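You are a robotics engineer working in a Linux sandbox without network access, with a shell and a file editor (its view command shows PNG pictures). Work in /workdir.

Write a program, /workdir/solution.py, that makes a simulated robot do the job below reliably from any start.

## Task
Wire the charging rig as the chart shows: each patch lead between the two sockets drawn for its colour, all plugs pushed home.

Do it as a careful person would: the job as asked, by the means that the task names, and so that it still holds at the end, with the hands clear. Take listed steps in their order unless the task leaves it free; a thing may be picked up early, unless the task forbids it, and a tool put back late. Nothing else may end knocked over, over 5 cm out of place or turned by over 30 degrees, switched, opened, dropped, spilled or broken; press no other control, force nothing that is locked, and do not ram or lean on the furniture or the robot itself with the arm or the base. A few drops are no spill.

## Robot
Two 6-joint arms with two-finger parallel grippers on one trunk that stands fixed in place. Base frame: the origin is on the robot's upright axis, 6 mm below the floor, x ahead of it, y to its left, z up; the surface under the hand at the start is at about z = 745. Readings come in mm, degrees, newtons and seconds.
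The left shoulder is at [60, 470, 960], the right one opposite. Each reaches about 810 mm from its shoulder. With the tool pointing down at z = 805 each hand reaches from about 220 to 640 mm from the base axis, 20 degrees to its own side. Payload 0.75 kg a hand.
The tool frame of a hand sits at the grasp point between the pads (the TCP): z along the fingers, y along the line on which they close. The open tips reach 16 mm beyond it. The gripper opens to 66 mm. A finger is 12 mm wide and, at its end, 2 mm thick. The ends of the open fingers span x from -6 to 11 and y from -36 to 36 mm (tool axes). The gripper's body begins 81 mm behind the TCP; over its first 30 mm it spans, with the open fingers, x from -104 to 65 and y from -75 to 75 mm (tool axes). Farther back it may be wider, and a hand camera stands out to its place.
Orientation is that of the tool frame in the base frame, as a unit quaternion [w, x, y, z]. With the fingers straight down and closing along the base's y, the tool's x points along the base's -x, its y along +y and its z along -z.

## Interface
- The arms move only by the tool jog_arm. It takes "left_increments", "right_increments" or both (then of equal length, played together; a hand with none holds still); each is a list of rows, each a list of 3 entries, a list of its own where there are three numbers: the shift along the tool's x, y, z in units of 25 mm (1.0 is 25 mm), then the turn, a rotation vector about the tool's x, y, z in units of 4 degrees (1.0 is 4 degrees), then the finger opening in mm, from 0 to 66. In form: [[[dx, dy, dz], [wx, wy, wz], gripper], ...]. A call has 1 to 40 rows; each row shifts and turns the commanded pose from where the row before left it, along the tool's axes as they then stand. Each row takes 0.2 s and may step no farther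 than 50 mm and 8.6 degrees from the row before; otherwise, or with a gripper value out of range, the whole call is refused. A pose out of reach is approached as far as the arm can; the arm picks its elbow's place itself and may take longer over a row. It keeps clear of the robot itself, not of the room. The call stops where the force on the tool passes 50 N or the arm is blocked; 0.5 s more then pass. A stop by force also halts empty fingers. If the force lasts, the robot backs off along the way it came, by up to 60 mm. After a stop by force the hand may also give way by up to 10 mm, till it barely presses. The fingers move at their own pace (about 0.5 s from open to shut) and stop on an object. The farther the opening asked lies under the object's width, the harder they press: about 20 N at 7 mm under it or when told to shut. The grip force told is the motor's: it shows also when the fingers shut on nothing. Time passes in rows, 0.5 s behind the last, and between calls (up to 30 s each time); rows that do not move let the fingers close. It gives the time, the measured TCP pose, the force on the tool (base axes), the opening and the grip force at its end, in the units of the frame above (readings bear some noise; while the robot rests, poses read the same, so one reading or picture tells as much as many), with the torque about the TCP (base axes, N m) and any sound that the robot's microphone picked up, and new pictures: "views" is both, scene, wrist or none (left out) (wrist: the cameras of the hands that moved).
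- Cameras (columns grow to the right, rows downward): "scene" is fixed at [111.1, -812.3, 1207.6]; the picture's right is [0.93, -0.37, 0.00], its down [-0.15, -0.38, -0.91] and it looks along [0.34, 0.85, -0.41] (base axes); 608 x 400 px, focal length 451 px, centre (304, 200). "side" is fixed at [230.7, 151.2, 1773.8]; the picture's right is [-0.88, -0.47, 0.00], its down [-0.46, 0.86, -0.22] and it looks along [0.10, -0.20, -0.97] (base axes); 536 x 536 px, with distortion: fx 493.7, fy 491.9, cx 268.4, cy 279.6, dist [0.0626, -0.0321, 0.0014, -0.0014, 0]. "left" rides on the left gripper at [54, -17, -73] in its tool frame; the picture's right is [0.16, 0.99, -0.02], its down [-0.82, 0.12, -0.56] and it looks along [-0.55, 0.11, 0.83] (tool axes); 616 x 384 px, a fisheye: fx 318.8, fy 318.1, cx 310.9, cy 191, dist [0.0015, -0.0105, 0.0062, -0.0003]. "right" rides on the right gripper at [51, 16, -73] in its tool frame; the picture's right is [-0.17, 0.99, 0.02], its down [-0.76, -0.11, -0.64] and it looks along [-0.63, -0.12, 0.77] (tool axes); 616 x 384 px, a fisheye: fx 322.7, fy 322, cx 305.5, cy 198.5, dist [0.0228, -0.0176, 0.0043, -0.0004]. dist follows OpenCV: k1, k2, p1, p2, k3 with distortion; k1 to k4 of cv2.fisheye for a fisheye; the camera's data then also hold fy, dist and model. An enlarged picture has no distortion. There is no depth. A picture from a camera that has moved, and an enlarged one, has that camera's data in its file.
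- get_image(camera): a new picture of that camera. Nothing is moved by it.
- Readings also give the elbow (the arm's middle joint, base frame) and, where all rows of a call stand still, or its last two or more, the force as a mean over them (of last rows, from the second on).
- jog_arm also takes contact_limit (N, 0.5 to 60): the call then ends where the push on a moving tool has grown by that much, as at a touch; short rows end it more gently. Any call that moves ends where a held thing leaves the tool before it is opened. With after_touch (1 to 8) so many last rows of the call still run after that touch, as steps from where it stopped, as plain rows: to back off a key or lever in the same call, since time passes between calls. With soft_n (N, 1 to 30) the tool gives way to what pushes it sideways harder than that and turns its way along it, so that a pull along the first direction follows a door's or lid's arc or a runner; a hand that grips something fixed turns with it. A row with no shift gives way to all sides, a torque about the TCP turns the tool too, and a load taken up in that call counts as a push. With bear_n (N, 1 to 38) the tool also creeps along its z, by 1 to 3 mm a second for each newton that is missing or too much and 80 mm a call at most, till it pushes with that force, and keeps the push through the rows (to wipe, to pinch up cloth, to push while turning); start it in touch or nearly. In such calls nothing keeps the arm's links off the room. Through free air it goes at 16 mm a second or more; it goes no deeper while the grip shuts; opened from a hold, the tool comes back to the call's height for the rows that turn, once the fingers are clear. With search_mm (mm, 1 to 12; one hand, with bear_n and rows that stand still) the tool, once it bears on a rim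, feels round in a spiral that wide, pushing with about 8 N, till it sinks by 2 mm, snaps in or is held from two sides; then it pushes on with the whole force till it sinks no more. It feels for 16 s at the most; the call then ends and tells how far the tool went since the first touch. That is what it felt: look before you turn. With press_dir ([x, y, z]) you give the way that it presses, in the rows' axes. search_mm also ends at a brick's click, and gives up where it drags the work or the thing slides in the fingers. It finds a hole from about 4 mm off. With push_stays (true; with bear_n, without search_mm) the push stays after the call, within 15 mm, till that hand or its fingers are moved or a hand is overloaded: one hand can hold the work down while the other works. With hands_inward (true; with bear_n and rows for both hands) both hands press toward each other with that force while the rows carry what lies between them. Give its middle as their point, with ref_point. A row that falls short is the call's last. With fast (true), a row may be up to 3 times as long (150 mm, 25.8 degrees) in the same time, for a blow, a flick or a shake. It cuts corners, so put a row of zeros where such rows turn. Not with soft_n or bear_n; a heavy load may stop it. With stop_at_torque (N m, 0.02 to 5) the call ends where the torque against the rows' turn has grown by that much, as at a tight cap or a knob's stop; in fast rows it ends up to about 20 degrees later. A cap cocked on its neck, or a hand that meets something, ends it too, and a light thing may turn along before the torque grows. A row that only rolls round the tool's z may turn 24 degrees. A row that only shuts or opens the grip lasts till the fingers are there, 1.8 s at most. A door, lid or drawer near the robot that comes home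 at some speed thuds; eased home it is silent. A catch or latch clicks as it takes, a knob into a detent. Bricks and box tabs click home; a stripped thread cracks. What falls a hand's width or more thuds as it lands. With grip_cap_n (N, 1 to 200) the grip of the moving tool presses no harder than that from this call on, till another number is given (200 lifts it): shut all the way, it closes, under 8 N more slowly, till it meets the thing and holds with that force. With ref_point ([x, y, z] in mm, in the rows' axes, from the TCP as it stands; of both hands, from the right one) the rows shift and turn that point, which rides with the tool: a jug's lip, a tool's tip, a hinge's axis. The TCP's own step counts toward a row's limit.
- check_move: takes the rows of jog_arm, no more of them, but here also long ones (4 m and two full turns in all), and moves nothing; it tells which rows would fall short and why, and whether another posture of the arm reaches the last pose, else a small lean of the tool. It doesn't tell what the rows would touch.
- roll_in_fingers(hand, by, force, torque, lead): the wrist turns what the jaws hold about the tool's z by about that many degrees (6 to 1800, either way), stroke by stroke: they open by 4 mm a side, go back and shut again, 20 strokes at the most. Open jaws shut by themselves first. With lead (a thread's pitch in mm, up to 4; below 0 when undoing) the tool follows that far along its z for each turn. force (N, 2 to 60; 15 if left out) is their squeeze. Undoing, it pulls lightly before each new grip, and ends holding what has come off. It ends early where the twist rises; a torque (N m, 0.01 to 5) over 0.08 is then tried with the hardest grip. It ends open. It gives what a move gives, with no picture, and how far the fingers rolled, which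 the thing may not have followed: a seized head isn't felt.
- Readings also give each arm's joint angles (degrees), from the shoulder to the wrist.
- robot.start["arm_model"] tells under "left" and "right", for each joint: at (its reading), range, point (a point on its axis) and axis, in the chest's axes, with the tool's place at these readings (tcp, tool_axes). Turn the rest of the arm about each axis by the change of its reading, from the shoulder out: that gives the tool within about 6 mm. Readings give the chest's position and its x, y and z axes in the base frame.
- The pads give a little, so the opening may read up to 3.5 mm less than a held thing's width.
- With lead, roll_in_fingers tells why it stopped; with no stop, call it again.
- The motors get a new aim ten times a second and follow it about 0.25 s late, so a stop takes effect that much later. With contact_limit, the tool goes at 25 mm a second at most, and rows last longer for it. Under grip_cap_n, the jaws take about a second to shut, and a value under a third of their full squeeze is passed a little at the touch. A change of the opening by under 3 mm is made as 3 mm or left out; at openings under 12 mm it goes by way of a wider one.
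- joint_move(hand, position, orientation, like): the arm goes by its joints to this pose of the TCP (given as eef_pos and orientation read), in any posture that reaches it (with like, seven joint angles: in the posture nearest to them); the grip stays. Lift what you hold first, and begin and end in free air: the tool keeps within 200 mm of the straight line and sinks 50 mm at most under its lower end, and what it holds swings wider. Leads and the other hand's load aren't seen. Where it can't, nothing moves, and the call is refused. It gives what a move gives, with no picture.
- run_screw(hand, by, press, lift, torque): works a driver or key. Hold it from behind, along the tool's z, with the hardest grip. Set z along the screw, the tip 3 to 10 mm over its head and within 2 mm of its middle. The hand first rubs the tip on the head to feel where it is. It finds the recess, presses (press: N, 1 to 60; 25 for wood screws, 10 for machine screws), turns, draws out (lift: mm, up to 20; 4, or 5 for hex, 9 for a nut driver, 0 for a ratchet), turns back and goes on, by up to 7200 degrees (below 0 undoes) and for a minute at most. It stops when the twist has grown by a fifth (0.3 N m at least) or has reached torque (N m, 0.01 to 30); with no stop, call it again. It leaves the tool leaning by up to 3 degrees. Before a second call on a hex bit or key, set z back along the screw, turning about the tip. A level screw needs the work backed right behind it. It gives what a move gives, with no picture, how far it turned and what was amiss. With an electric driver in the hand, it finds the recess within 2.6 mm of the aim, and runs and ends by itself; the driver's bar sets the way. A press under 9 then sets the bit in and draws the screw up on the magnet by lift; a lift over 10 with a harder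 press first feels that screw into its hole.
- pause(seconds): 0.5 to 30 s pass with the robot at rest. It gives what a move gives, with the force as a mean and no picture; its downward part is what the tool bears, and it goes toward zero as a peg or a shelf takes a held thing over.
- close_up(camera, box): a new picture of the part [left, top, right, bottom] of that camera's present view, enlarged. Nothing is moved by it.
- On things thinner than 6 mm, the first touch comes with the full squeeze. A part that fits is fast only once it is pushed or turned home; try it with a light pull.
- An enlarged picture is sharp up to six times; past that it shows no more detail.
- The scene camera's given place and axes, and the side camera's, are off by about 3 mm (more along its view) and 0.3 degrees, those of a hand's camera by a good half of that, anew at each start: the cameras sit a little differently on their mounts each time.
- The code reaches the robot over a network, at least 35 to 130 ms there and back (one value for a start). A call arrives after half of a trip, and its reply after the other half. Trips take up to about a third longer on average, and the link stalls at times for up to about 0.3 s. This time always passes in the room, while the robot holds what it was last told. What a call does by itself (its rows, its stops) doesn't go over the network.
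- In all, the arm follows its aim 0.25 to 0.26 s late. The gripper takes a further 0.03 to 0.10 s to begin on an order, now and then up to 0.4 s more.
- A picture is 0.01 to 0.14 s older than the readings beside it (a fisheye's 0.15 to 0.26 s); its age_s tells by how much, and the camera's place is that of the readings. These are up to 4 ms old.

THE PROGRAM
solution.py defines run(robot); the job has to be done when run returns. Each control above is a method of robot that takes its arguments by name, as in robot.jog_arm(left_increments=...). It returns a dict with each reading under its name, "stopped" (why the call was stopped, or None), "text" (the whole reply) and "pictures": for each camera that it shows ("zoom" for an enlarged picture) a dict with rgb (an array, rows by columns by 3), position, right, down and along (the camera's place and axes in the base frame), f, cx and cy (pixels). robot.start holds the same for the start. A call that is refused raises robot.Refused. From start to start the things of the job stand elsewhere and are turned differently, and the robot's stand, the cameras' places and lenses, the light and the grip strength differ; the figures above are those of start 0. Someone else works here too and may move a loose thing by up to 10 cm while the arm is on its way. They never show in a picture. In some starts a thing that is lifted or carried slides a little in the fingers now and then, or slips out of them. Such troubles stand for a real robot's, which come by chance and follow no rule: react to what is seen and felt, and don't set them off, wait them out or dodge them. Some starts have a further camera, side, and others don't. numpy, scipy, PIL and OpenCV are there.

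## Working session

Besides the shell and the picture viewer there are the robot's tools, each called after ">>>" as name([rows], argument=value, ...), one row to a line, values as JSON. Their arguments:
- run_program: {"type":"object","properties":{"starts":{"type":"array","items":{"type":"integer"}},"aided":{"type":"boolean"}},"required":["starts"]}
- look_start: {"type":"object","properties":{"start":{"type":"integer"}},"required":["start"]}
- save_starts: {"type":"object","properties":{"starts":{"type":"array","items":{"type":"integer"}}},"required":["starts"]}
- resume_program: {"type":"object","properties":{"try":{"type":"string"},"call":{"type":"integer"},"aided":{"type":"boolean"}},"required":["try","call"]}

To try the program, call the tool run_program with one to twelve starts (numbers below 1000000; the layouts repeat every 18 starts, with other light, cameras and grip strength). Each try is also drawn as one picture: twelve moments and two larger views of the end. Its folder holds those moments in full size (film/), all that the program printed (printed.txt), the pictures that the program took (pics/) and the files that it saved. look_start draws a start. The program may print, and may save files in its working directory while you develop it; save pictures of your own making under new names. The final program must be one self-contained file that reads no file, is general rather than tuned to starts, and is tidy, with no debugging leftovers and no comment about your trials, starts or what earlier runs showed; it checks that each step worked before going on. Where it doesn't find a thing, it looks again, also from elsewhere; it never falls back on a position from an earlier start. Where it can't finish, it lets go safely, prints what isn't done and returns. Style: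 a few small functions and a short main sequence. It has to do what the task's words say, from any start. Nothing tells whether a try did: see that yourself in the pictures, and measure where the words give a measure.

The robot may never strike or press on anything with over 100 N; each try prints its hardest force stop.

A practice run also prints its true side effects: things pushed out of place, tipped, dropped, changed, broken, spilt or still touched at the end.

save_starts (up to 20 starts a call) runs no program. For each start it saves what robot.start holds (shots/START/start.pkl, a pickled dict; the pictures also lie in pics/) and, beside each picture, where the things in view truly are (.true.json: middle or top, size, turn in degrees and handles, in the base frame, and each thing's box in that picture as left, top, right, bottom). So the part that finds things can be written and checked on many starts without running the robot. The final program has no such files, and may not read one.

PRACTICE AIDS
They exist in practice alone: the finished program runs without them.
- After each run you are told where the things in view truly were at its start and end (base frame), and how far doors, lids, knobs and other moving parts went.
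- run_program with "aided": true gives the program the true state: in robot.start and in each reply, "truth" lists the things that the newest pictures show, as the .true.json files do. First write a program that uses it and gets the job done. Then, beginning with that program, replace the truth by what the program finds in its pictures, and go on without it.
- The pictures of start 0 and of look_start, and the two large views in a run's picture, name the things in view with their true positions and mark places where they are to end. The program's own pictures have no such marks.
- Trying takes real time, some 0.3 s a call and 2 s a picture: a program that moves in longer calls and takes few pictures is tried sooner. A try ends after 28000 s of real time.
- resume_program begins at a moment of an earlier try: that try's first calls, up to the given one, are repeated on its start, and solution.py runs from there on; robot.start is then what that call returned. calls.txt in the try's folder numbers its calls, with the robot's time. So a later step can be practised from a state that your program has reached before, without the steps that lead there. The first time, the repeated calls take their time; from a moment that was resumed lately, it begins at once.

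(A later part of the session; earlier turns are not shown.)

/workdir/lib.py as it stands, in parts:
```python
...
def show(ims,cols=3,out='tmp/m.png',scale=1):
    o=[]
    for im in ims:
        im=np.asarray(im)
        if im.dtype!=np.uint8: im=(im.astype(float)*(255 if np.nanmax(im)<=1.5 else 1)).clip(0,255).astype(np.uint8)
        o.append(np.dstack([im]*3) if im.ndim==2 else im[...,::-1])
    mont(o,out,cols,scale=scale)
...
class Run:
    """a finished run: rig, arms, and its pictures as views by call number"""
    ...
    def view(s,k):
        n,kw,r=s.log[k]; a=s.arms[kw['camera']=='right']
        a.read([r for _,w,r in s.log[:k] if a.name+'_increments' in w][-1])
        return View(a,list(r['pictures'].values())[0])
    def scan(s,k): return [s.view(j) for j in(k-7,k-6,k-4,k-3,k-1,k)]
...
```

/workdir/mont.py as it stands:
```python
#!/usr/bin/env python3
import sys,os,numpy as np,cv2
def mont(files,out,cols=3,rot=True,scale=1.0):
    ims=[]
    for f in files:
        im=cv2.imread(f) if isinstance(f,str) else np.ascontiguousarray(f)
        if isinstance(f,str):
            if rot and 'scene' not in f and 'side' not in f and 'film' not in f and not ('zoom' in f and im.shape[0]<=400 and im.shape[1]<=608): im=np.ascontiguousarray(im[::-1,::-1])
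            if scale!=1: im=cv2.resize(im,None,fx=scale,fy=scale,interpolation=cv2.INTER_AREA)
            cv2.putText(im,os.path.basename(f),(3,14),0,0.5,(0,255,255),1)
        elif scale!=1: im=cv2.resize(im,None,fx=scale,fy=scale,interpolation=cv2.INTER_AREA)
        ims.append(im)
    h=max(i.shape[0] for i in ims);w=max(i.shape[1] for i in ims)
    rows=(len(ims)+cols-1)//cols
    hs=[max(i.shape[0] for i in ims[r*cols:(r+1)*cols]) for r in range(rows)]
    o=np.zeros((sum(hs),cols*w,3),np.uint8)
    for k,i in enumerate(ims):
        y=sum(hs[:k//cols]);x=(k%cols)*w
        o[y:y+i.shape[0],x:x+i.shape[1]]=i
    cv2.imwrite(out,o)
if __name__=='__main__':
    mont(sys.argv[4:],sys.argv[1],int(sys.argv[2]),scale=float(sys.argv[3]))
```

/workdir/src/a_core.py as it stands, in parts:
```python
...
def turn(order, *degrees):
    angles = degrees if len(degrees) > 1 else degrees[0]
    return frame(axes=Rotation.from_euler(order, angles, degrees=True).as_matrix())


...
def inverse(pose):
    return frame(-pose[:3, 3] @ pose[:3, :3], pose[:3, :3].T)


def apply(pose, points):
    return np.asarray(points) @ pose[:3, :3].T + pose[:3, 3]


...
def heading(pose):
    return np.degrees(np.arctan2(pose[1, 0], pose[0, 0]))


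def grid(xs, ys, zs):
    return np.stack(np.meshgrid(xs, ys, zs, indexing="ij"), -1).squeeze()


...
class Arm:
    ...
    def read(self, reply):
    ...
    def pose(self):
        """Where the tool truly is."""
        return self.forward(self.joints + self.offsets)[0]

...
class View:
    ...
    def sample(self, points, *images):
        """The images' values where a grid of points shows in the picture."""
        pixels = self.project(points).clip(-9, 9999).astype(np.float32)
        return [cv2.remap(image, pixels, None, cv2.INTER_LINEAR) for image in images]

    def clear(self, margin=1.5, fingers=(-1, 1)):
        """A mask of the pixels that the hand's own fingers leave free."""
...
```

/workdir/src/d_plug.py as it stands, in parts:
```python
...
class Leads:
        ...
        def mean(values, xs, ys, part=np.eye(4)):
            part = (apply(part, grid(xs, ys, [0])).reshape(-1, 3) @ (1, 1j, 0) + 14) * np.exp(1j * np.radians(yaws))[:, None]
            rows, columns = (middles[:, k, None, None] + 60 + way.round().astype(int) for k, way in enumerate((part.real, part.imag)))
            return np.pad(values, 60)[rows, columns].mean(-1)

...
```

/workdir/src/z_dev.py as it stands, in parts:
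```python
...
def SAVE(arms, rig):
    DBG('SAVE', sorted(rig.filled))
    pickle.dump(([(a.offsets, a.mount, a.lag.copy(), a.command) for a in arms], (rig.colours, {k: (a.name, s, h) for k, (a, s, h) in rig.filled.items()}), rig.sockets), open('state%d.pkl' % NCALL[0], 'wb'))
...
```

View /workdir/runs/025_start35/film.png

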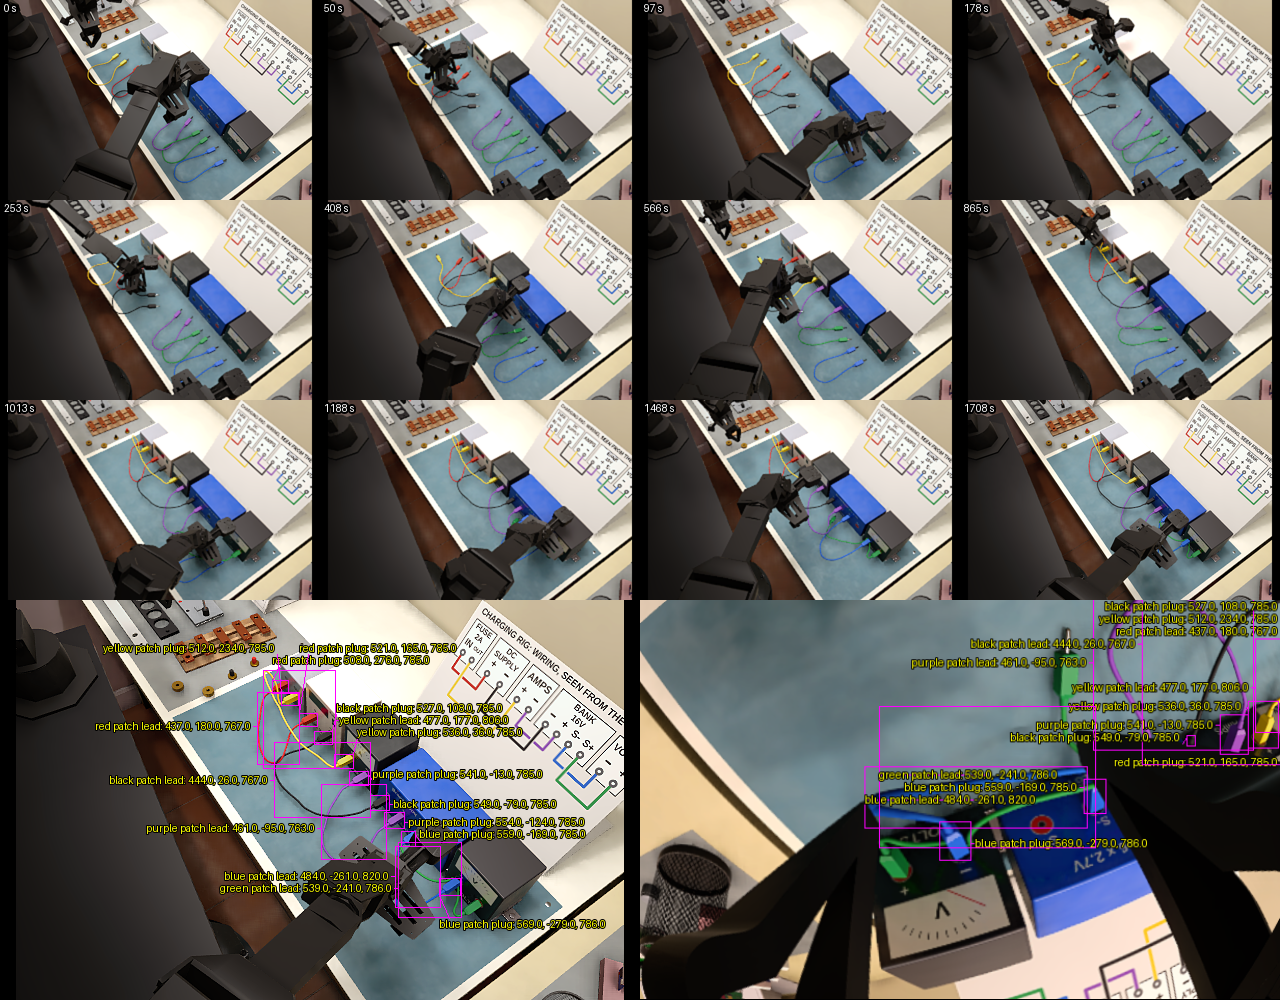

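```bash
cd /workdir && python rep.py 025_start35 all | tr -s ' ' | cut -c1-120 | head -24; cat > t22.py <<'EOF'
"""t22.py RUN side from to: the scan view of each round that looks best at a place y"""
from lib import *
R=Run(sys.argv[1]); y=float(sys.argv[2]); lo,hi=int(sys.argv[3]),int(sys.argv[4]); ims=[]
for k in R.scans:
    if lo<=k<=hi:
        area=apply(R.rig.mat,grid(np.arange(60,-230,-.8),np.arange(y+150,y-150,-.8),[0]))
        v=max(R.scan(k),key=lambda v:v.sample(area[60:260,90:-90],v.clear())[0].mean()-abs(apply(inverse(R.rig.mat),v.pose[:3,3])[1]-y)/2000)
        im=(np.sqrt(v.sample(area,v.rgb)[0]/255.)*255).astype(np.uint8); cv2.putText(im,str(k-9),(5,350),0,.6,(255,0,0),2); ims.append(im)
show(ims,5)
EOF
python t22.py 025_start35 -210 460 945
```

```text
== 025_start35 The wiring is not done: a move was cut short
[95] red>2 l (-60,172,13) t26 m49/47/49 probes1 up11,out0 F22 home -1.0/45
[133] black>3 l (-95,63,-32) t26 m44/43/45 probes1 up3,out0 F18 home -0.5/47
[169] yellow>4 l (-103,282,12) t26 m50/47/51 probes1 up3,out0 F18 home -0.7/54
[206] purple>7 r (-46,-101,16) t26 m32/33/43 probes1 up11,out0 F22 home -0.3/50
[244] purple>5 r (-58,-53,5) t26 m40/34/46 probes1 up3,out0 F22 home 0.1/54
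[281] black>6 l RELAY (-122,16,-45) t15 m48/43/48 up3,out0
[309] black>6 r (-141,10,134) t18 m43/20 up35,out65 | [324] TROUBLE the plug does not show clearly
[324] black>6 r (-122,-10,-46) t18 m43/37/37 probes1 up19,out31 F18 home -0.3/47
[364] yellow>1 l (-121,310,84) t26 m42/28/48 probes1 up3,out0 F18 home -0.4/49
[400] red>0 l (-42,256,26) t26 m41/40/31/30 probes1 up23,out0 | [432] TROUBLE the plug cannot be put in as it is held
[432] red>0 l (-54,298,34) t26 m32/33/34 probes1 up3,out33 F25 home 2.2/23
[476] green>11 r (-46,-200,-28) t26 m39/40/46 probes1 up3,out0 F22 home -0.2/37
[514] m27 | [527] NOTE tug green right [ -49.6 -139.4 11.8 -1.7 -11.9 -16. ] | [532] NOTE pinch 2.10 [1.1 0.8 0.1 0.2 0.
[536] blue>8 r (-45,-241,-8) t26 m43/42/45 probes1 up3,out0 F18 home 0.1/43
[572] m20 | [585] TROUBLE there is no green plug where one was spotted
[585] m21 | [598] TROUBLE there is no green plug where one was spotted
[598] blue>10 r RELAY (-71,-278,140) t-20 m28/24 up11,out0 | [620] TROUBLE something is in the fingers' way
[620] blue>10 r (-53,-297,-36) t26 m36/36/32 probes1 up19,out0 F-20 NOSNAP home -2.3/43 -2.5/43 2.9/13 1.5/18
[696] blue>10 r (-57,-263,-33) t26 m42/39/44 probes1 up3,out0 F28 home -1.7/45
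[735] m20 | [748] TROUBLE there is no green plug where one was spotted
[748] m17 | [761] TROUBLE there is no green plug where one was spotted
[761] m | [771] NOTE tug green right [ -70.3 -191.8 12.8 -8. -16.9 128.2] | [776] NOTE pinch 0.70 [-0.9 3.9 1.9 -0.5 -0.
[776] m19 | [792] TROUBLE there is no green plug where one was spotted
```

View /workdir/tmp/m.png

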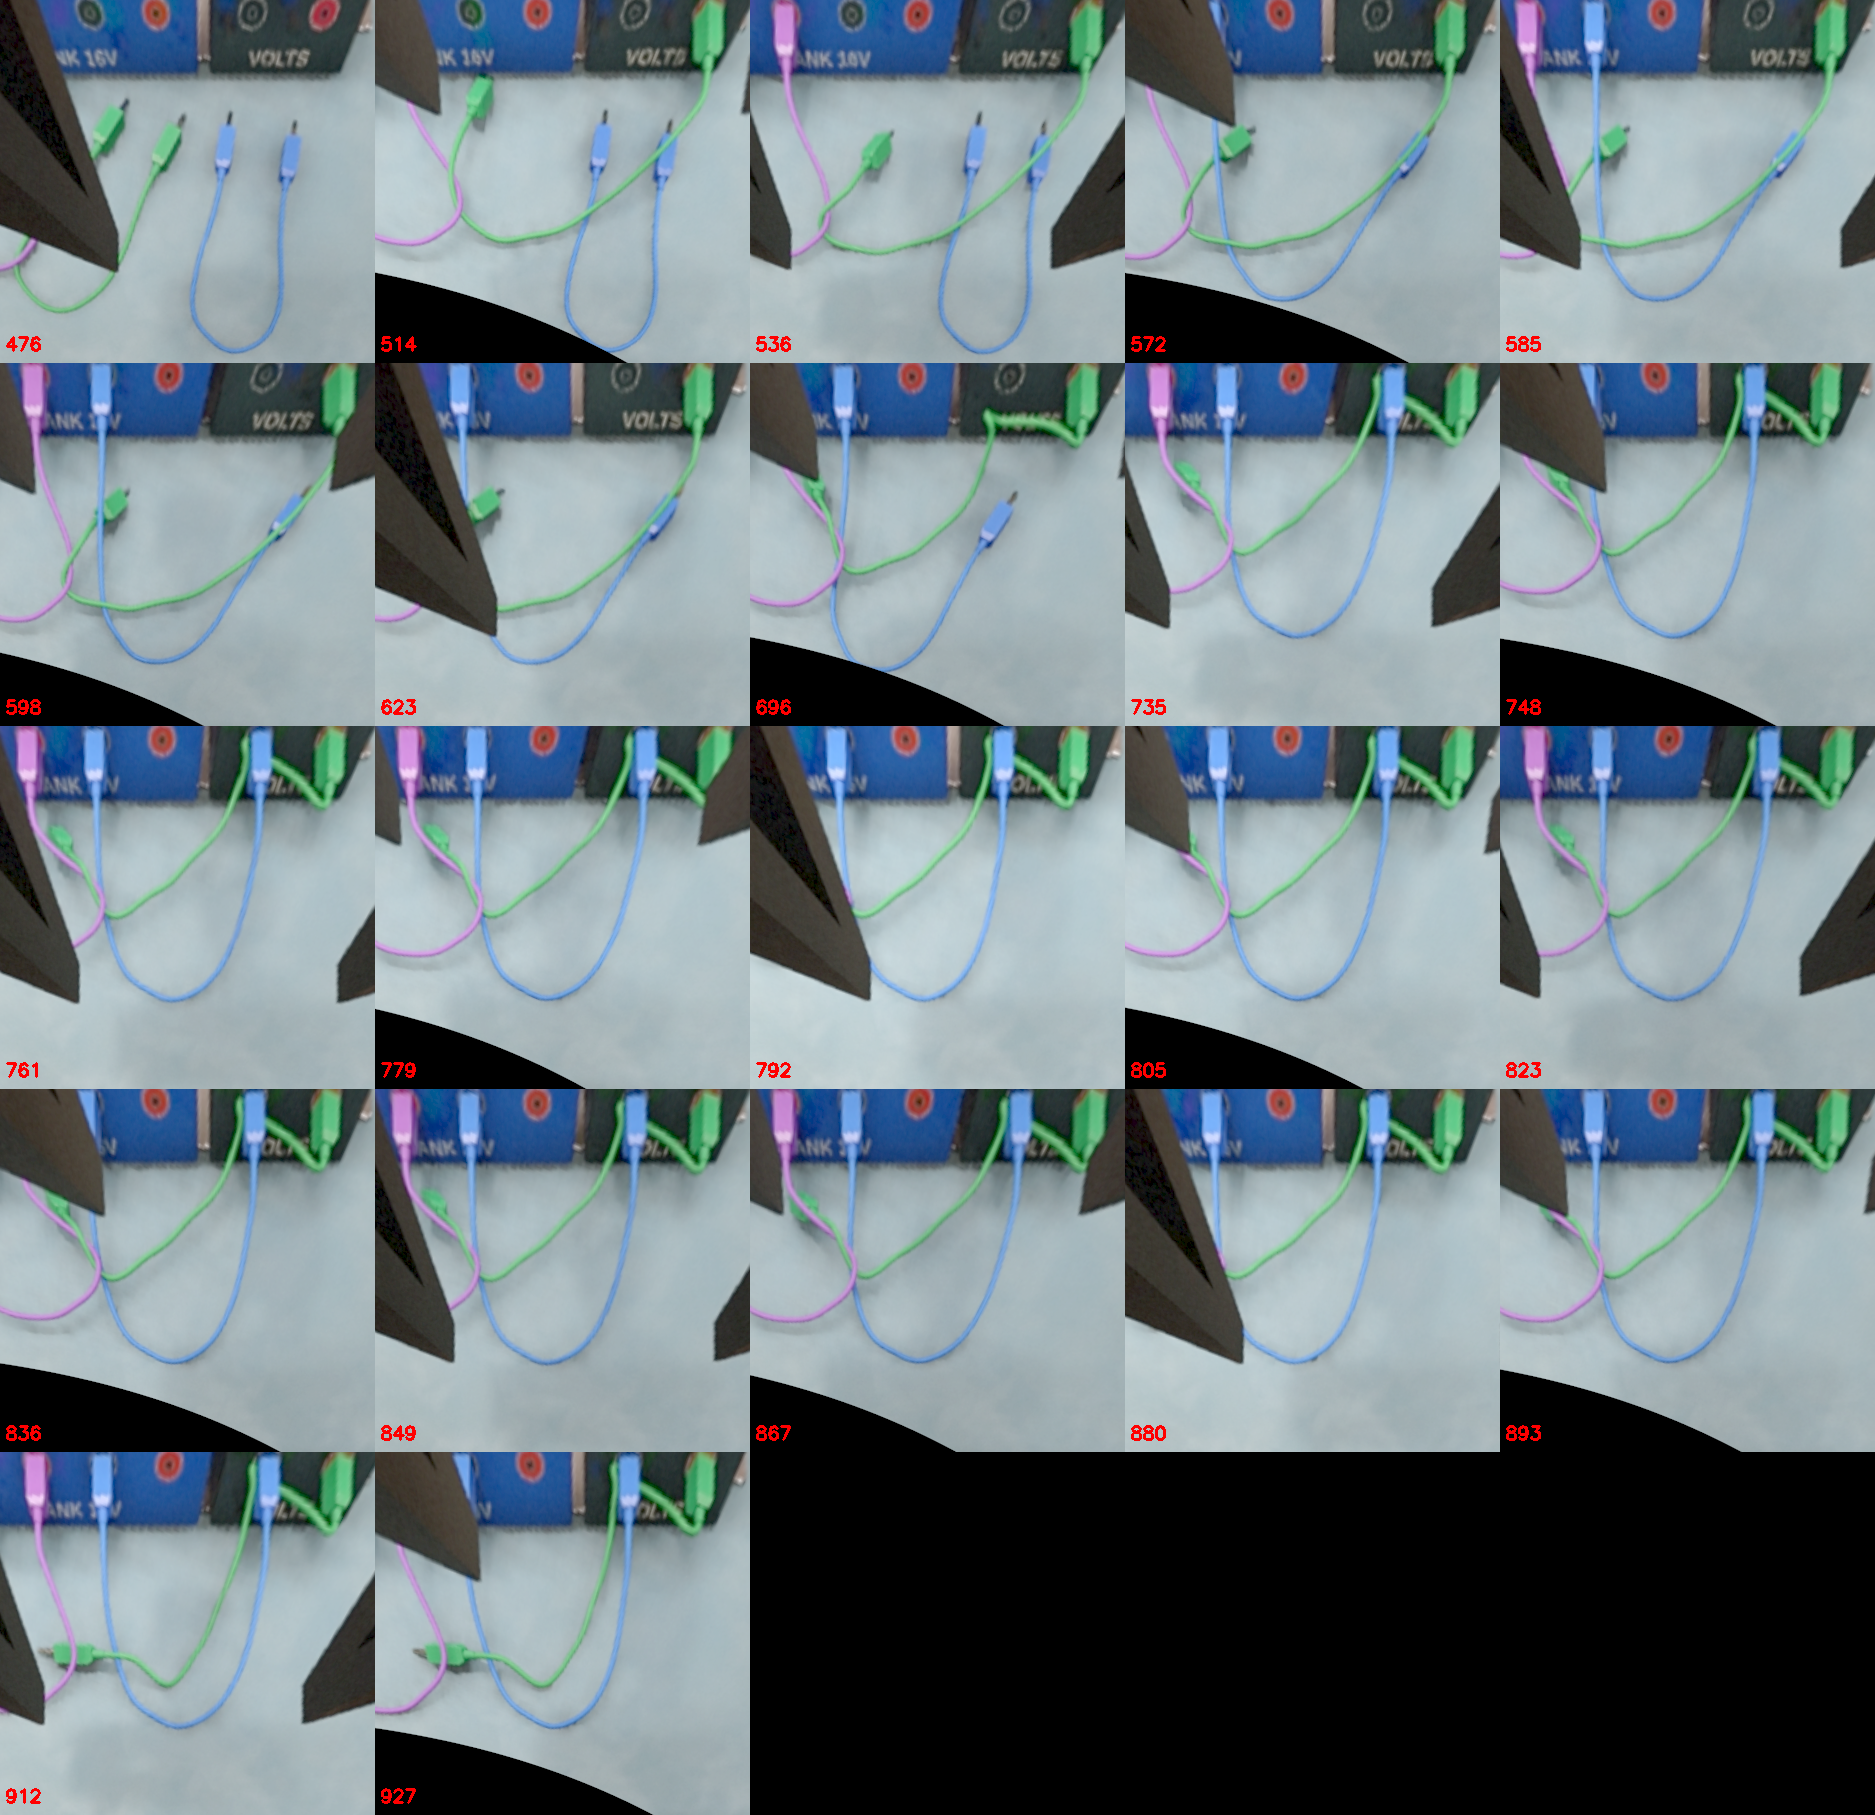

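```bash
cd /workdir && cat > t23.py <<'EOF'
from lib import *
R=Run(sys.argv[1])
for k in range(int(sys.argv[2]),min(int(sys.argv[3])+1,len(R.log))):
    n,kw,r=R.log[k]
    for arm in R.arms:
        if arm.name+'_increments' in kw and arm.name[0]==sys.argv[4]:
            arm.read(r); p=inverse(R.rig.mat)@arm.pose
            print(k,len(kw[arm.name+'_increments']),'tip',apply(p,(5,0,16)).round(0),'yaw %d'%heading(p@turn('z',180)),'F',arm.force.round(0),'gap',arm.gap,arm.heard,'STOP' if r['stopped'] else '')
EOF
python t23.py 025_start35 953 964 r; python t23.py 025_start27 779 791 l; python - <<'EOF'
from lib import *
im=cv2.imread('runs/025_start35/film.png')[700:950,780:1150,::-1]
a=cv2.resize((np.sqrt(im/255.)*255).astype(np.uint8),None,fx=2.5,fy=2.5,interpolation=cv2.INTER_CUBIC)
show([a],1,out='tmp/n.png')
EOF
python t22.py 025_start27 230 380 800
```

```text
954 11 tip [-112. -206.   57.] yaw -38 F [2. 1. 4.] gap 21.2  
955 7 tip [-114. -205.   16.] yaw -38 F [ 2. -0.  2.] gap 21.2  
956 7 tip [-118. -207.   -6.] yaw -38 F [-12.  -5.   8.] gap 20.5  
957 4 tip [-117. -206.   -6.] yaw -39 F [-5. -2.  6.] gap 1.8  
958 12 tip [-139. -257.    8.] yaw -38 F [14.  5. -2.] gap 2.1  
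959 3 tip [-139. -257.    8.] yaw -38 F [6. 2. 1.] gap 2.1  
960 4 tip [-139. -256.    8.] yaw -38 F [ 6.  3. -1.] gap 20.7  
961 8 tip [-142. -256.   74.] yaw -39 F [ 4.  2. -7.] gap 20.5  
962 16 tip [-136. -243.   99.] yaw -27 F [ 21.  13. -10.] gap 62.1  STOP
963 17 tip [-136. -244.  108.] yaw -23 F [ 9.  5. -9.] gap 53.6  STOP
964 15 tip [-137. -238.  111.] yaw -17 F [ 12.   9. -11.] gap 63.7  STOP
779 30 tip [-114.  209.   55.] yaw -151 F [ 2. -2.  4.] gap 21.3  
780 7 tip [-115.  206.   15.] yaw -152 F [ 1. -1.  3.] gap 21.3  
781 7 tip [-116.  207.   -4.] yaw -152 F [-2. -2. 17.] gap 22.0  
782 4 tip [-117.  210.   -4.] yaw -152 F [-6.  2. 23.] gap 2.6  
783 12 tip [-137.  164.   11.] yaw -151 F [18.  2.  1.] gap 2.4  
784 4 tip [-136.  166.   11.] yaw -151 F [ 7.  2. -0.] gap 2.4  
785 4 tip [-135.  166.   11.] yaw -151 F [ 6.  3. -1.] gap 8.4  
786 8 tip [-133.  170.   79.] yaw -151 F [ 10.   6. -11.] gap 14.1  
787 28 tip [-127.  185.  101.] yaw -118 F [ 5.  6. -3.] gap 50.6  STOP
788 22 tip [-118.  192.  108.] yaw -95 F [ 7.  8. -4.] gap 63.8  STOP
789 19 tip [-122.  196.  118.] yaw -71 F [ 3. -2.  2.] gap 66.0  STOP
790 15 tip [-210.   99.  177.] yaw -1 F [-0.  1. -6.] gap 65.6  
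```

View /workdir/tmp/n.png

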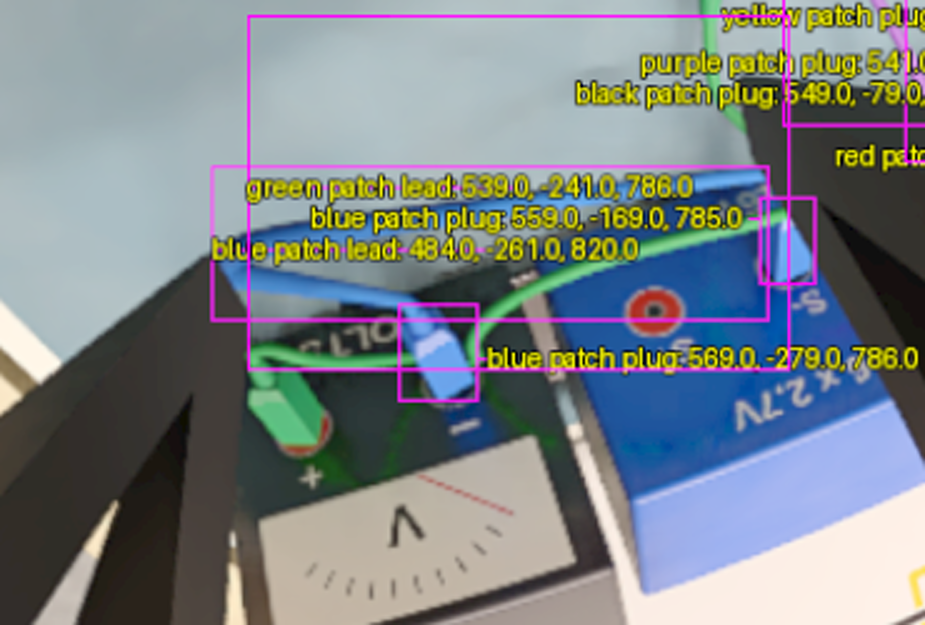

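View /workdir/tmp/m.png

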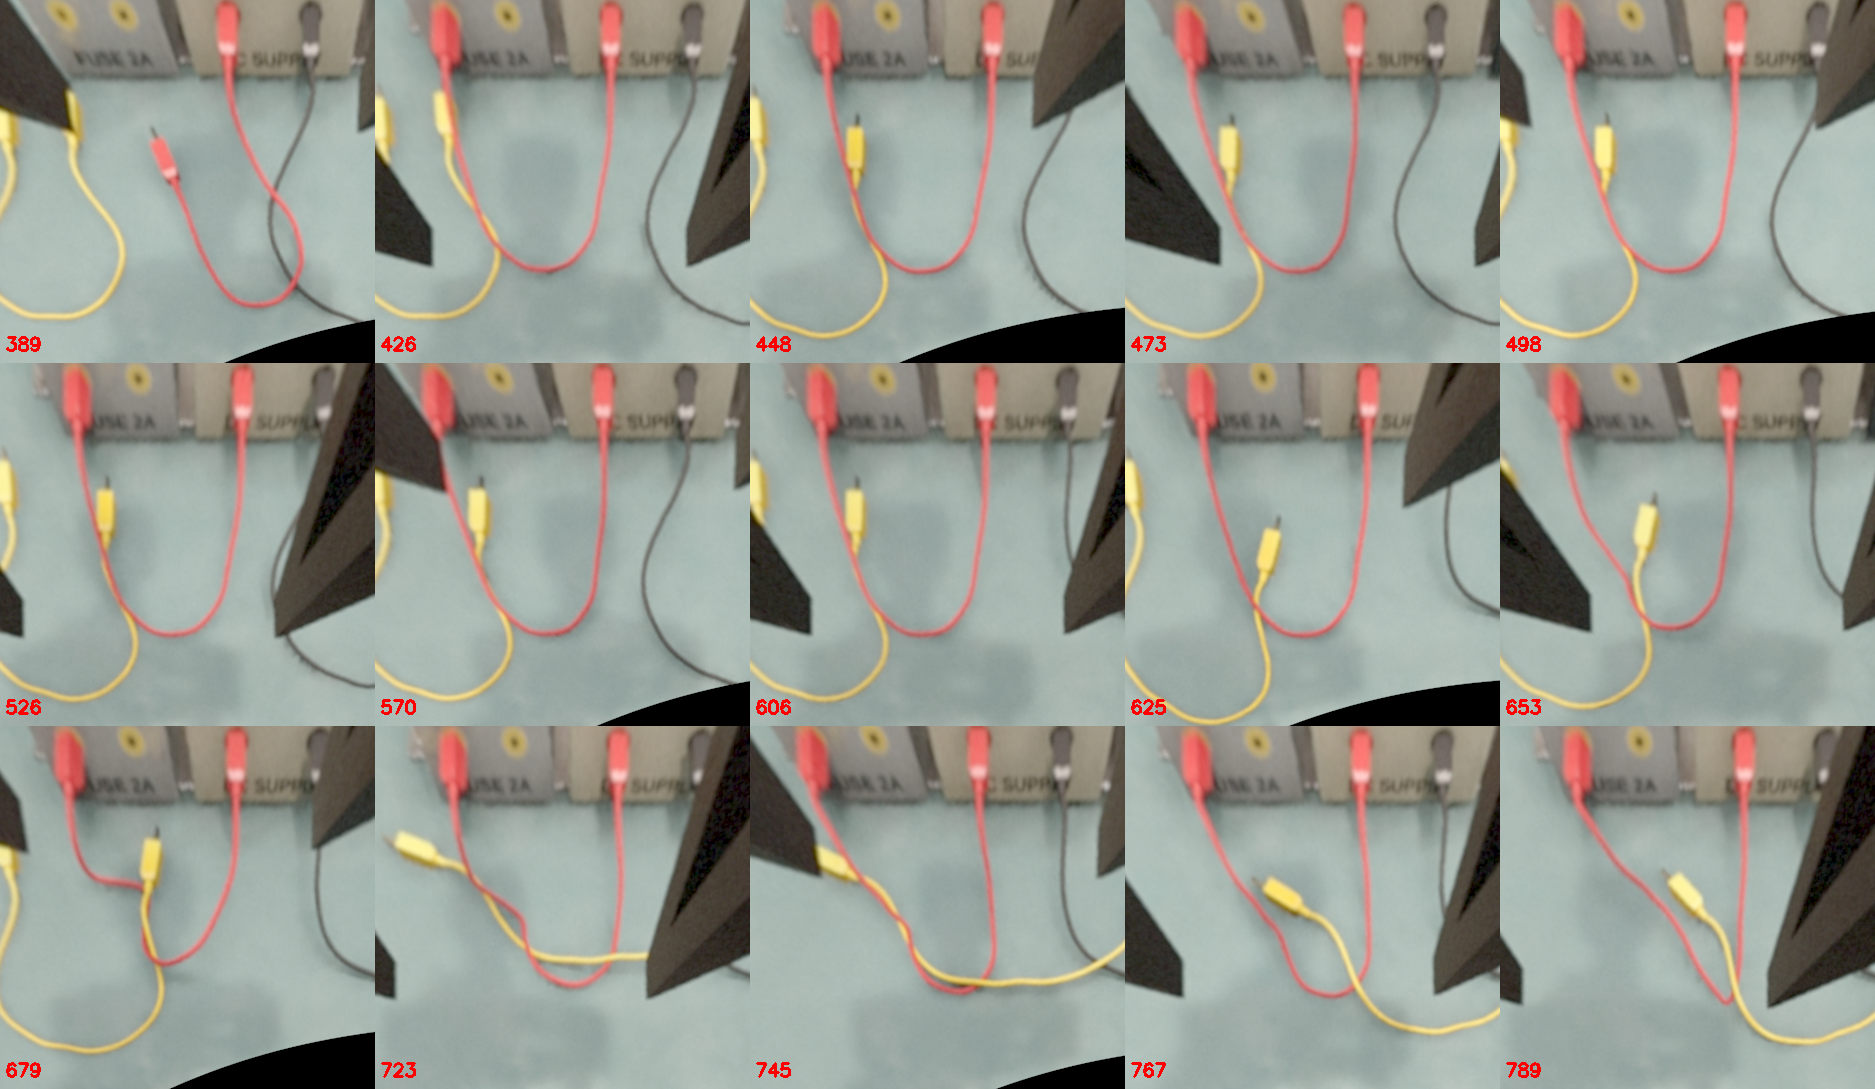

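```bash
cd /workdir && cat > t24.py <<'EOF'
"""t24.py RUN pattern: the look-down picture of each round whose log matches"""
from lib import *
import re
ims=[]
for d in sorted(glob.glob('runs/%s*/dbg.txt'%sys.argv[1])):
    R=None
    for r in re.split(r'(?=\[\d+\] SAVE)',open(d).read()):
        m=re.search(r'\[(\d+)\] fit1',r)
        if m and re.search(sys.argv[2],r):
            R=R or Run(d.split('/')[1]); k=int(m.group(1)); v=R.view(k)
            im=cv2.resize((np.sqrt(v.rgb/255.)*255).astype(np.uint8)[::-1,::-1],(300,300),interpolation=cv2.INTER_AREA); tag=d.split('/')[1].split('start')[1]+':'+r[1:r.index(']')]
            cv2.putText(im,tag,(5,20),0,.6,(255,255,0),2); ims.append(im)
            if len(sys.argv)>3: print(tag,re.sub(' +',' ',' '.join(re.findall(r'\] ((?:%s).*)'%sys.argv[3],r))))
show(ims,6)
EOF
python t24.py 025 "plug alone|fingers' way" "down|gap"
```

```text
181:501 down [-7.49 -3.9 -1.42] [-24.9 3.7 22.8] 10 51
181:523 down [0.1 5.34 8.27] [ 0.1 3.5 17.1] 10 3
181:822 down [-9.93 -1.39 -1.83] [-22.2 9. 18.4] 10 19
27:448 down [-8.5 -0.78 1.14] [-23. 2. 26.8] 10 15
27:470 down [-14.43 -1.08 0.71] [-29.7 0.5 35.2] 10 19
27:495 down [-5.57 -0.44 6.15] [-23.1 19.5 30.6] 10 7
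27:625 down [-4.57 0.16 1.42] [-14.3 4.1 22.5] 10 27 gap 6.40 1.00
27:650 down [-2.45 -0.03 0.53] [-14.2 3.3 11.9] 0 51 gap 4.40 1.00
30:359 down [-1.41 -0.31 -0.27] [-5.9 8.7 2.8] 0 23 gap 4.30 0.93
30:419 down [-0.41 -2.72 4.01] [-0.1 -2.7 9.4] 10 23
30:770 down [-0.38 1.47 0.85] [-6.6 -3.5 2.1] 0 27 gap 3.50 0.93
32:434 down [ 0.89 0.05 -1.34] [-6.4 -6.7 3.4] 0 31 gap 4.40 1.03
32:459 down [1.27 0.38 0.27] [-6.3 -7.6 1.9] 0 27 gap 10.10 1.03
32:603 down [-6.8 3.21 2.51] [-7.2 4. 11.6] 10 55 gap 3.30 1.03
34:750 down [-4.86 -0.9 0.74] [ 3.1 -6.8 0.3] 0 47 gap 0.00 0.95
35:598 down [-4.14 -0.96 3.26] [ 7.3 -1.8 11.6] 10 11
```

View /workdir/tmp/m.png

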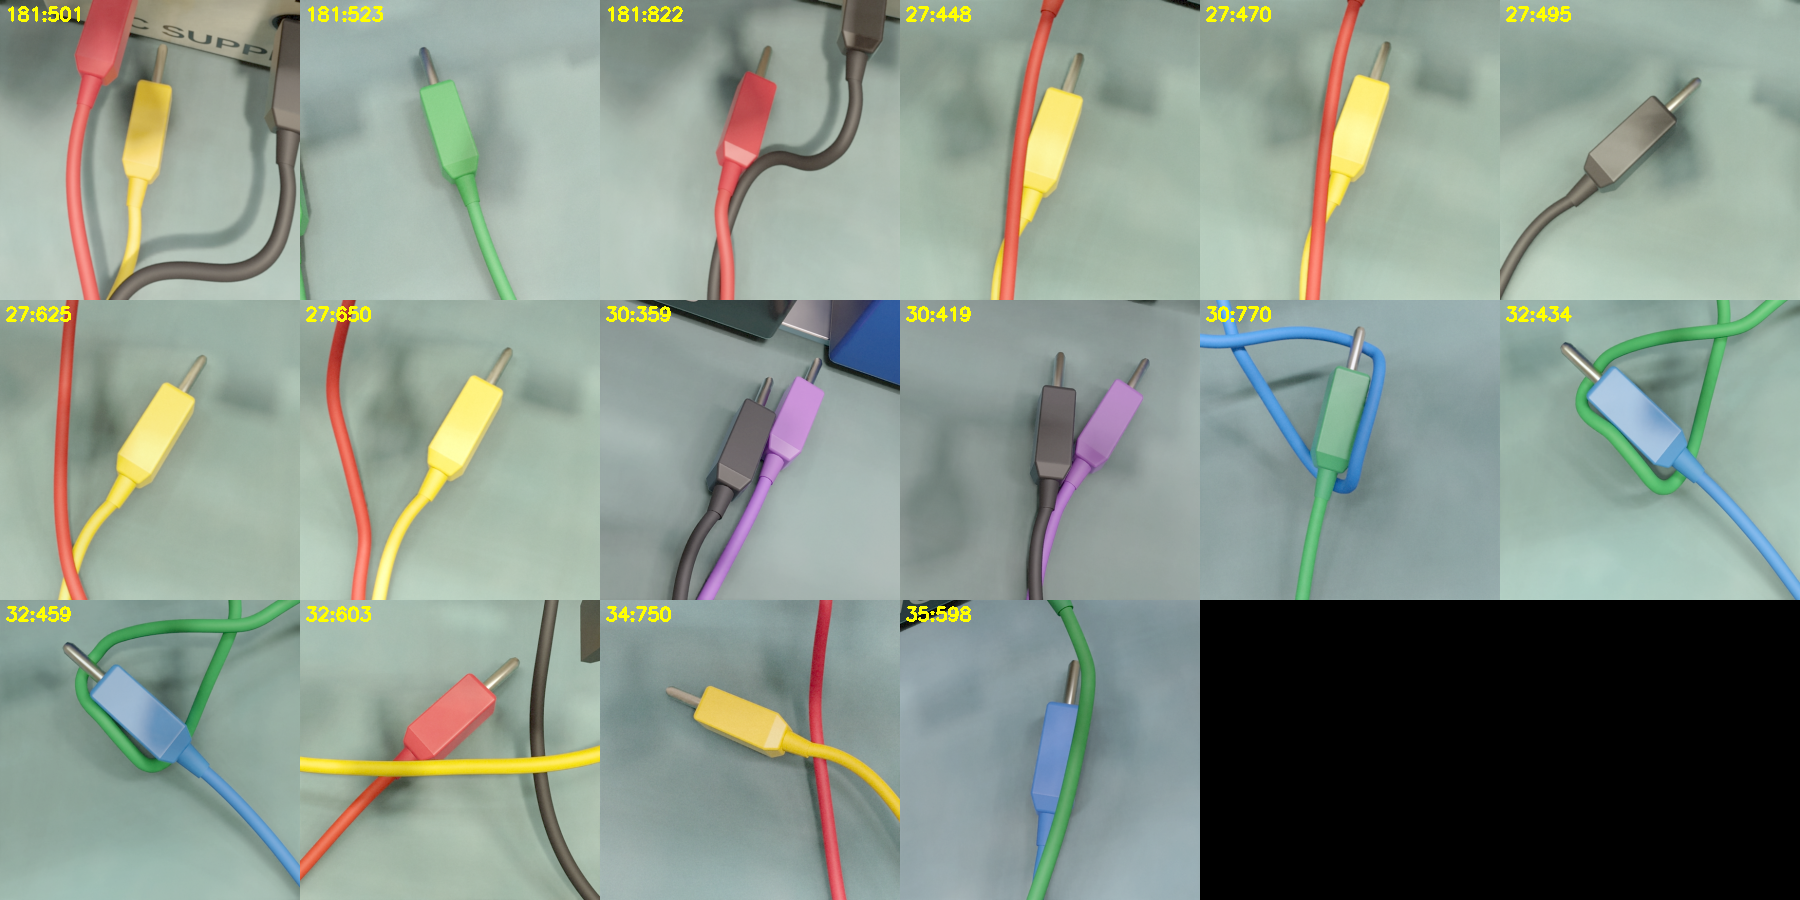

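```bash
cd /workdir && python t24.py 025 "NOTE tug|there is no|clearly" "fit1" | cut -c1-62 | paste - -
```

```text
180:541 fit1 [-47. 313. -0.7 -7.1 -5.2 63. ] 0.30 [-7.8 -2.7 -	180:563 fit1 [-52.1 300.4 -0.6 -0.8 -0.7 68.5] 0.37 [-8.3 -2.5
181:322 fit1 [-44.4 43.8 -1. 2.2 -2.4 -62.7] 0.45 [-4.9 1.7 -1	181:419 fit1 [ 14.4 345.4 0.2 1.2 -0.3 11.6] 0.43 [-3.3 2.6 0.
181:441 fit1 [-20.7 300. -0.3 3.4 -0.3 0.1] 0.30 [-1.8 2.1 -0.	181:662 fit1 [ -16.6 -133.4 -0.3 0.2 0.4 39.8] 0.31 [ 5.3 -2.5
27:426 fit1 [-20.5 322.4 1.4 0.7 -2.5 4.3] 0.48 [ 0.5 1.4 1.4 	27:723 fit1 [-33.9 357.5 -0.5 -9.3 -7.3 66.8] 0.39 [ 1.5 0.7 -
27:745 fit1 [-44.1 325.9 1. -9.8 -7.4 62.9] 0.39 [ 1.2 1.9 1. 	29:135 fit1 [-39.2 133.5 -0.2 1.3 -1.8 -42.4] 0.40 [-0.4 -0.9 
29:232 fit1 [-34.7 135.4 -0.2 1.2 -1. -37.5] 0.40 [-1. -0.9 -0	29:565 fit1 [ -62.2 -349.9 -0.1 0.6 -1.9 118.3] 0.29 [ -27.6 0
30:381 fit1 [-37.5 -3. -2.2 1.2 1. 174.6] 0.36 [ -34.5 -1.6 -2	30:406 fit1 [-106.7 -255.9 -0.1 -1.6 -2.1 150.6] 0.21 [ -32.1 
30:729 fit1 [ -87.7 -277.1 -0. -1.5 0.1 147.5] 0.35 [ -28.9 -1	30:744 fit1 [ -84.5 -274.6 0.4 0.4 0.1 -33.7] 0.17 [-5.7 0.6 0
30:757 fit1 [-148.4 -164.4 0.5 -8. -1.4 23.2] 0.19 [-33.8 5. 0	30:795 fit1 [ -70.6 -284.4 0.7 -0.9 -1.1 144.7] 0.33 [-26.8 1.
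34:208 fit1 [-72.9 95.2 -2.7 -5.8 -9.8 148.8] 0.39 [ -26.5 -1.	34:637 fit1 [ -70. 267.7 0. -0.5 -1.2 -162.6] 0.23 [ -28.5 -5.
34:650 fit1 [-20.4 319.2 -1.3 -10.4 -5.6 60.2] 0.47 [ 1.9 -2.6	34:709 fit1 [-21.1 303.7 1.5 2.3 -7.5 -78.2] 0.21 [ -31. 4.6 1
34:722 fit1 [ -32.9 310. -0.4 6.7 -8.2 -113. ] 0.21 [-33.9 10.	35:309 fit1 [-141.2 10. -3.9 -2.9 -8.6 134.2] 0.43 [ -26.8 -0.
35:514 fit1 [ -32.1 -141.8 1.9 2.5 0.2 168.6] 0.27 [ -21.8 1.2	35:572 fit1 [ -46. -160. 0.3 -0.6 -0.1 -27.5] 0.20 [-0.1 0.7 0
35:585 fit1 [ -45.5 -161. -1.3 -0.8 0.2 -29.1] 0.21 [ 0.1 -3.1	35:735 fit1 [ -48.1 -118.8 -0.6 -1.3 2.9 -147.4] 0.20 [-23.9 -
35:748 fit1 [ -24.7 -105.8 -0.1 -0.4 0.2 28.7] 0.17 [ 0.7 -0.7	35:776 fit1 [ -48.2 -118.3 0. 0.2 1.7 -147.6] 0.19 [ -25. -1.9
35:792 fit1 [ -49.6 -117.4 -0.2 -1.3 -1.6 -153.6] 0.17 [ -25.4	35:820 fit1 [ -48.1 -118. -1.1 -0.7 1. -148.1] 0.18 [-23.8 -1.
35:836 fit1 [ -49.9 -117.3 0.1 -0.3 -1.8 -153.7] 0.17 [ -27.1 	35:864 fit1 [ -24.3 -100.4 0.2 -5.9 -1.9 27.7] 0.20 [ 1.1 -1. 
35:880 fit1 [ -53.4 -119.9 -0. 2.1 -4.3 -137.4] 0.21 [ -29.5 0	35:912 fit1 [-102.9 -105.7 -1.2 -8.9 -6.7 80.4] 0.26 [ -2.9 -0
35:927 fit1 [-100.3 -149. 0.6 1. -1.9 -83.6] 0.25 [ -26. -2.7 	
```

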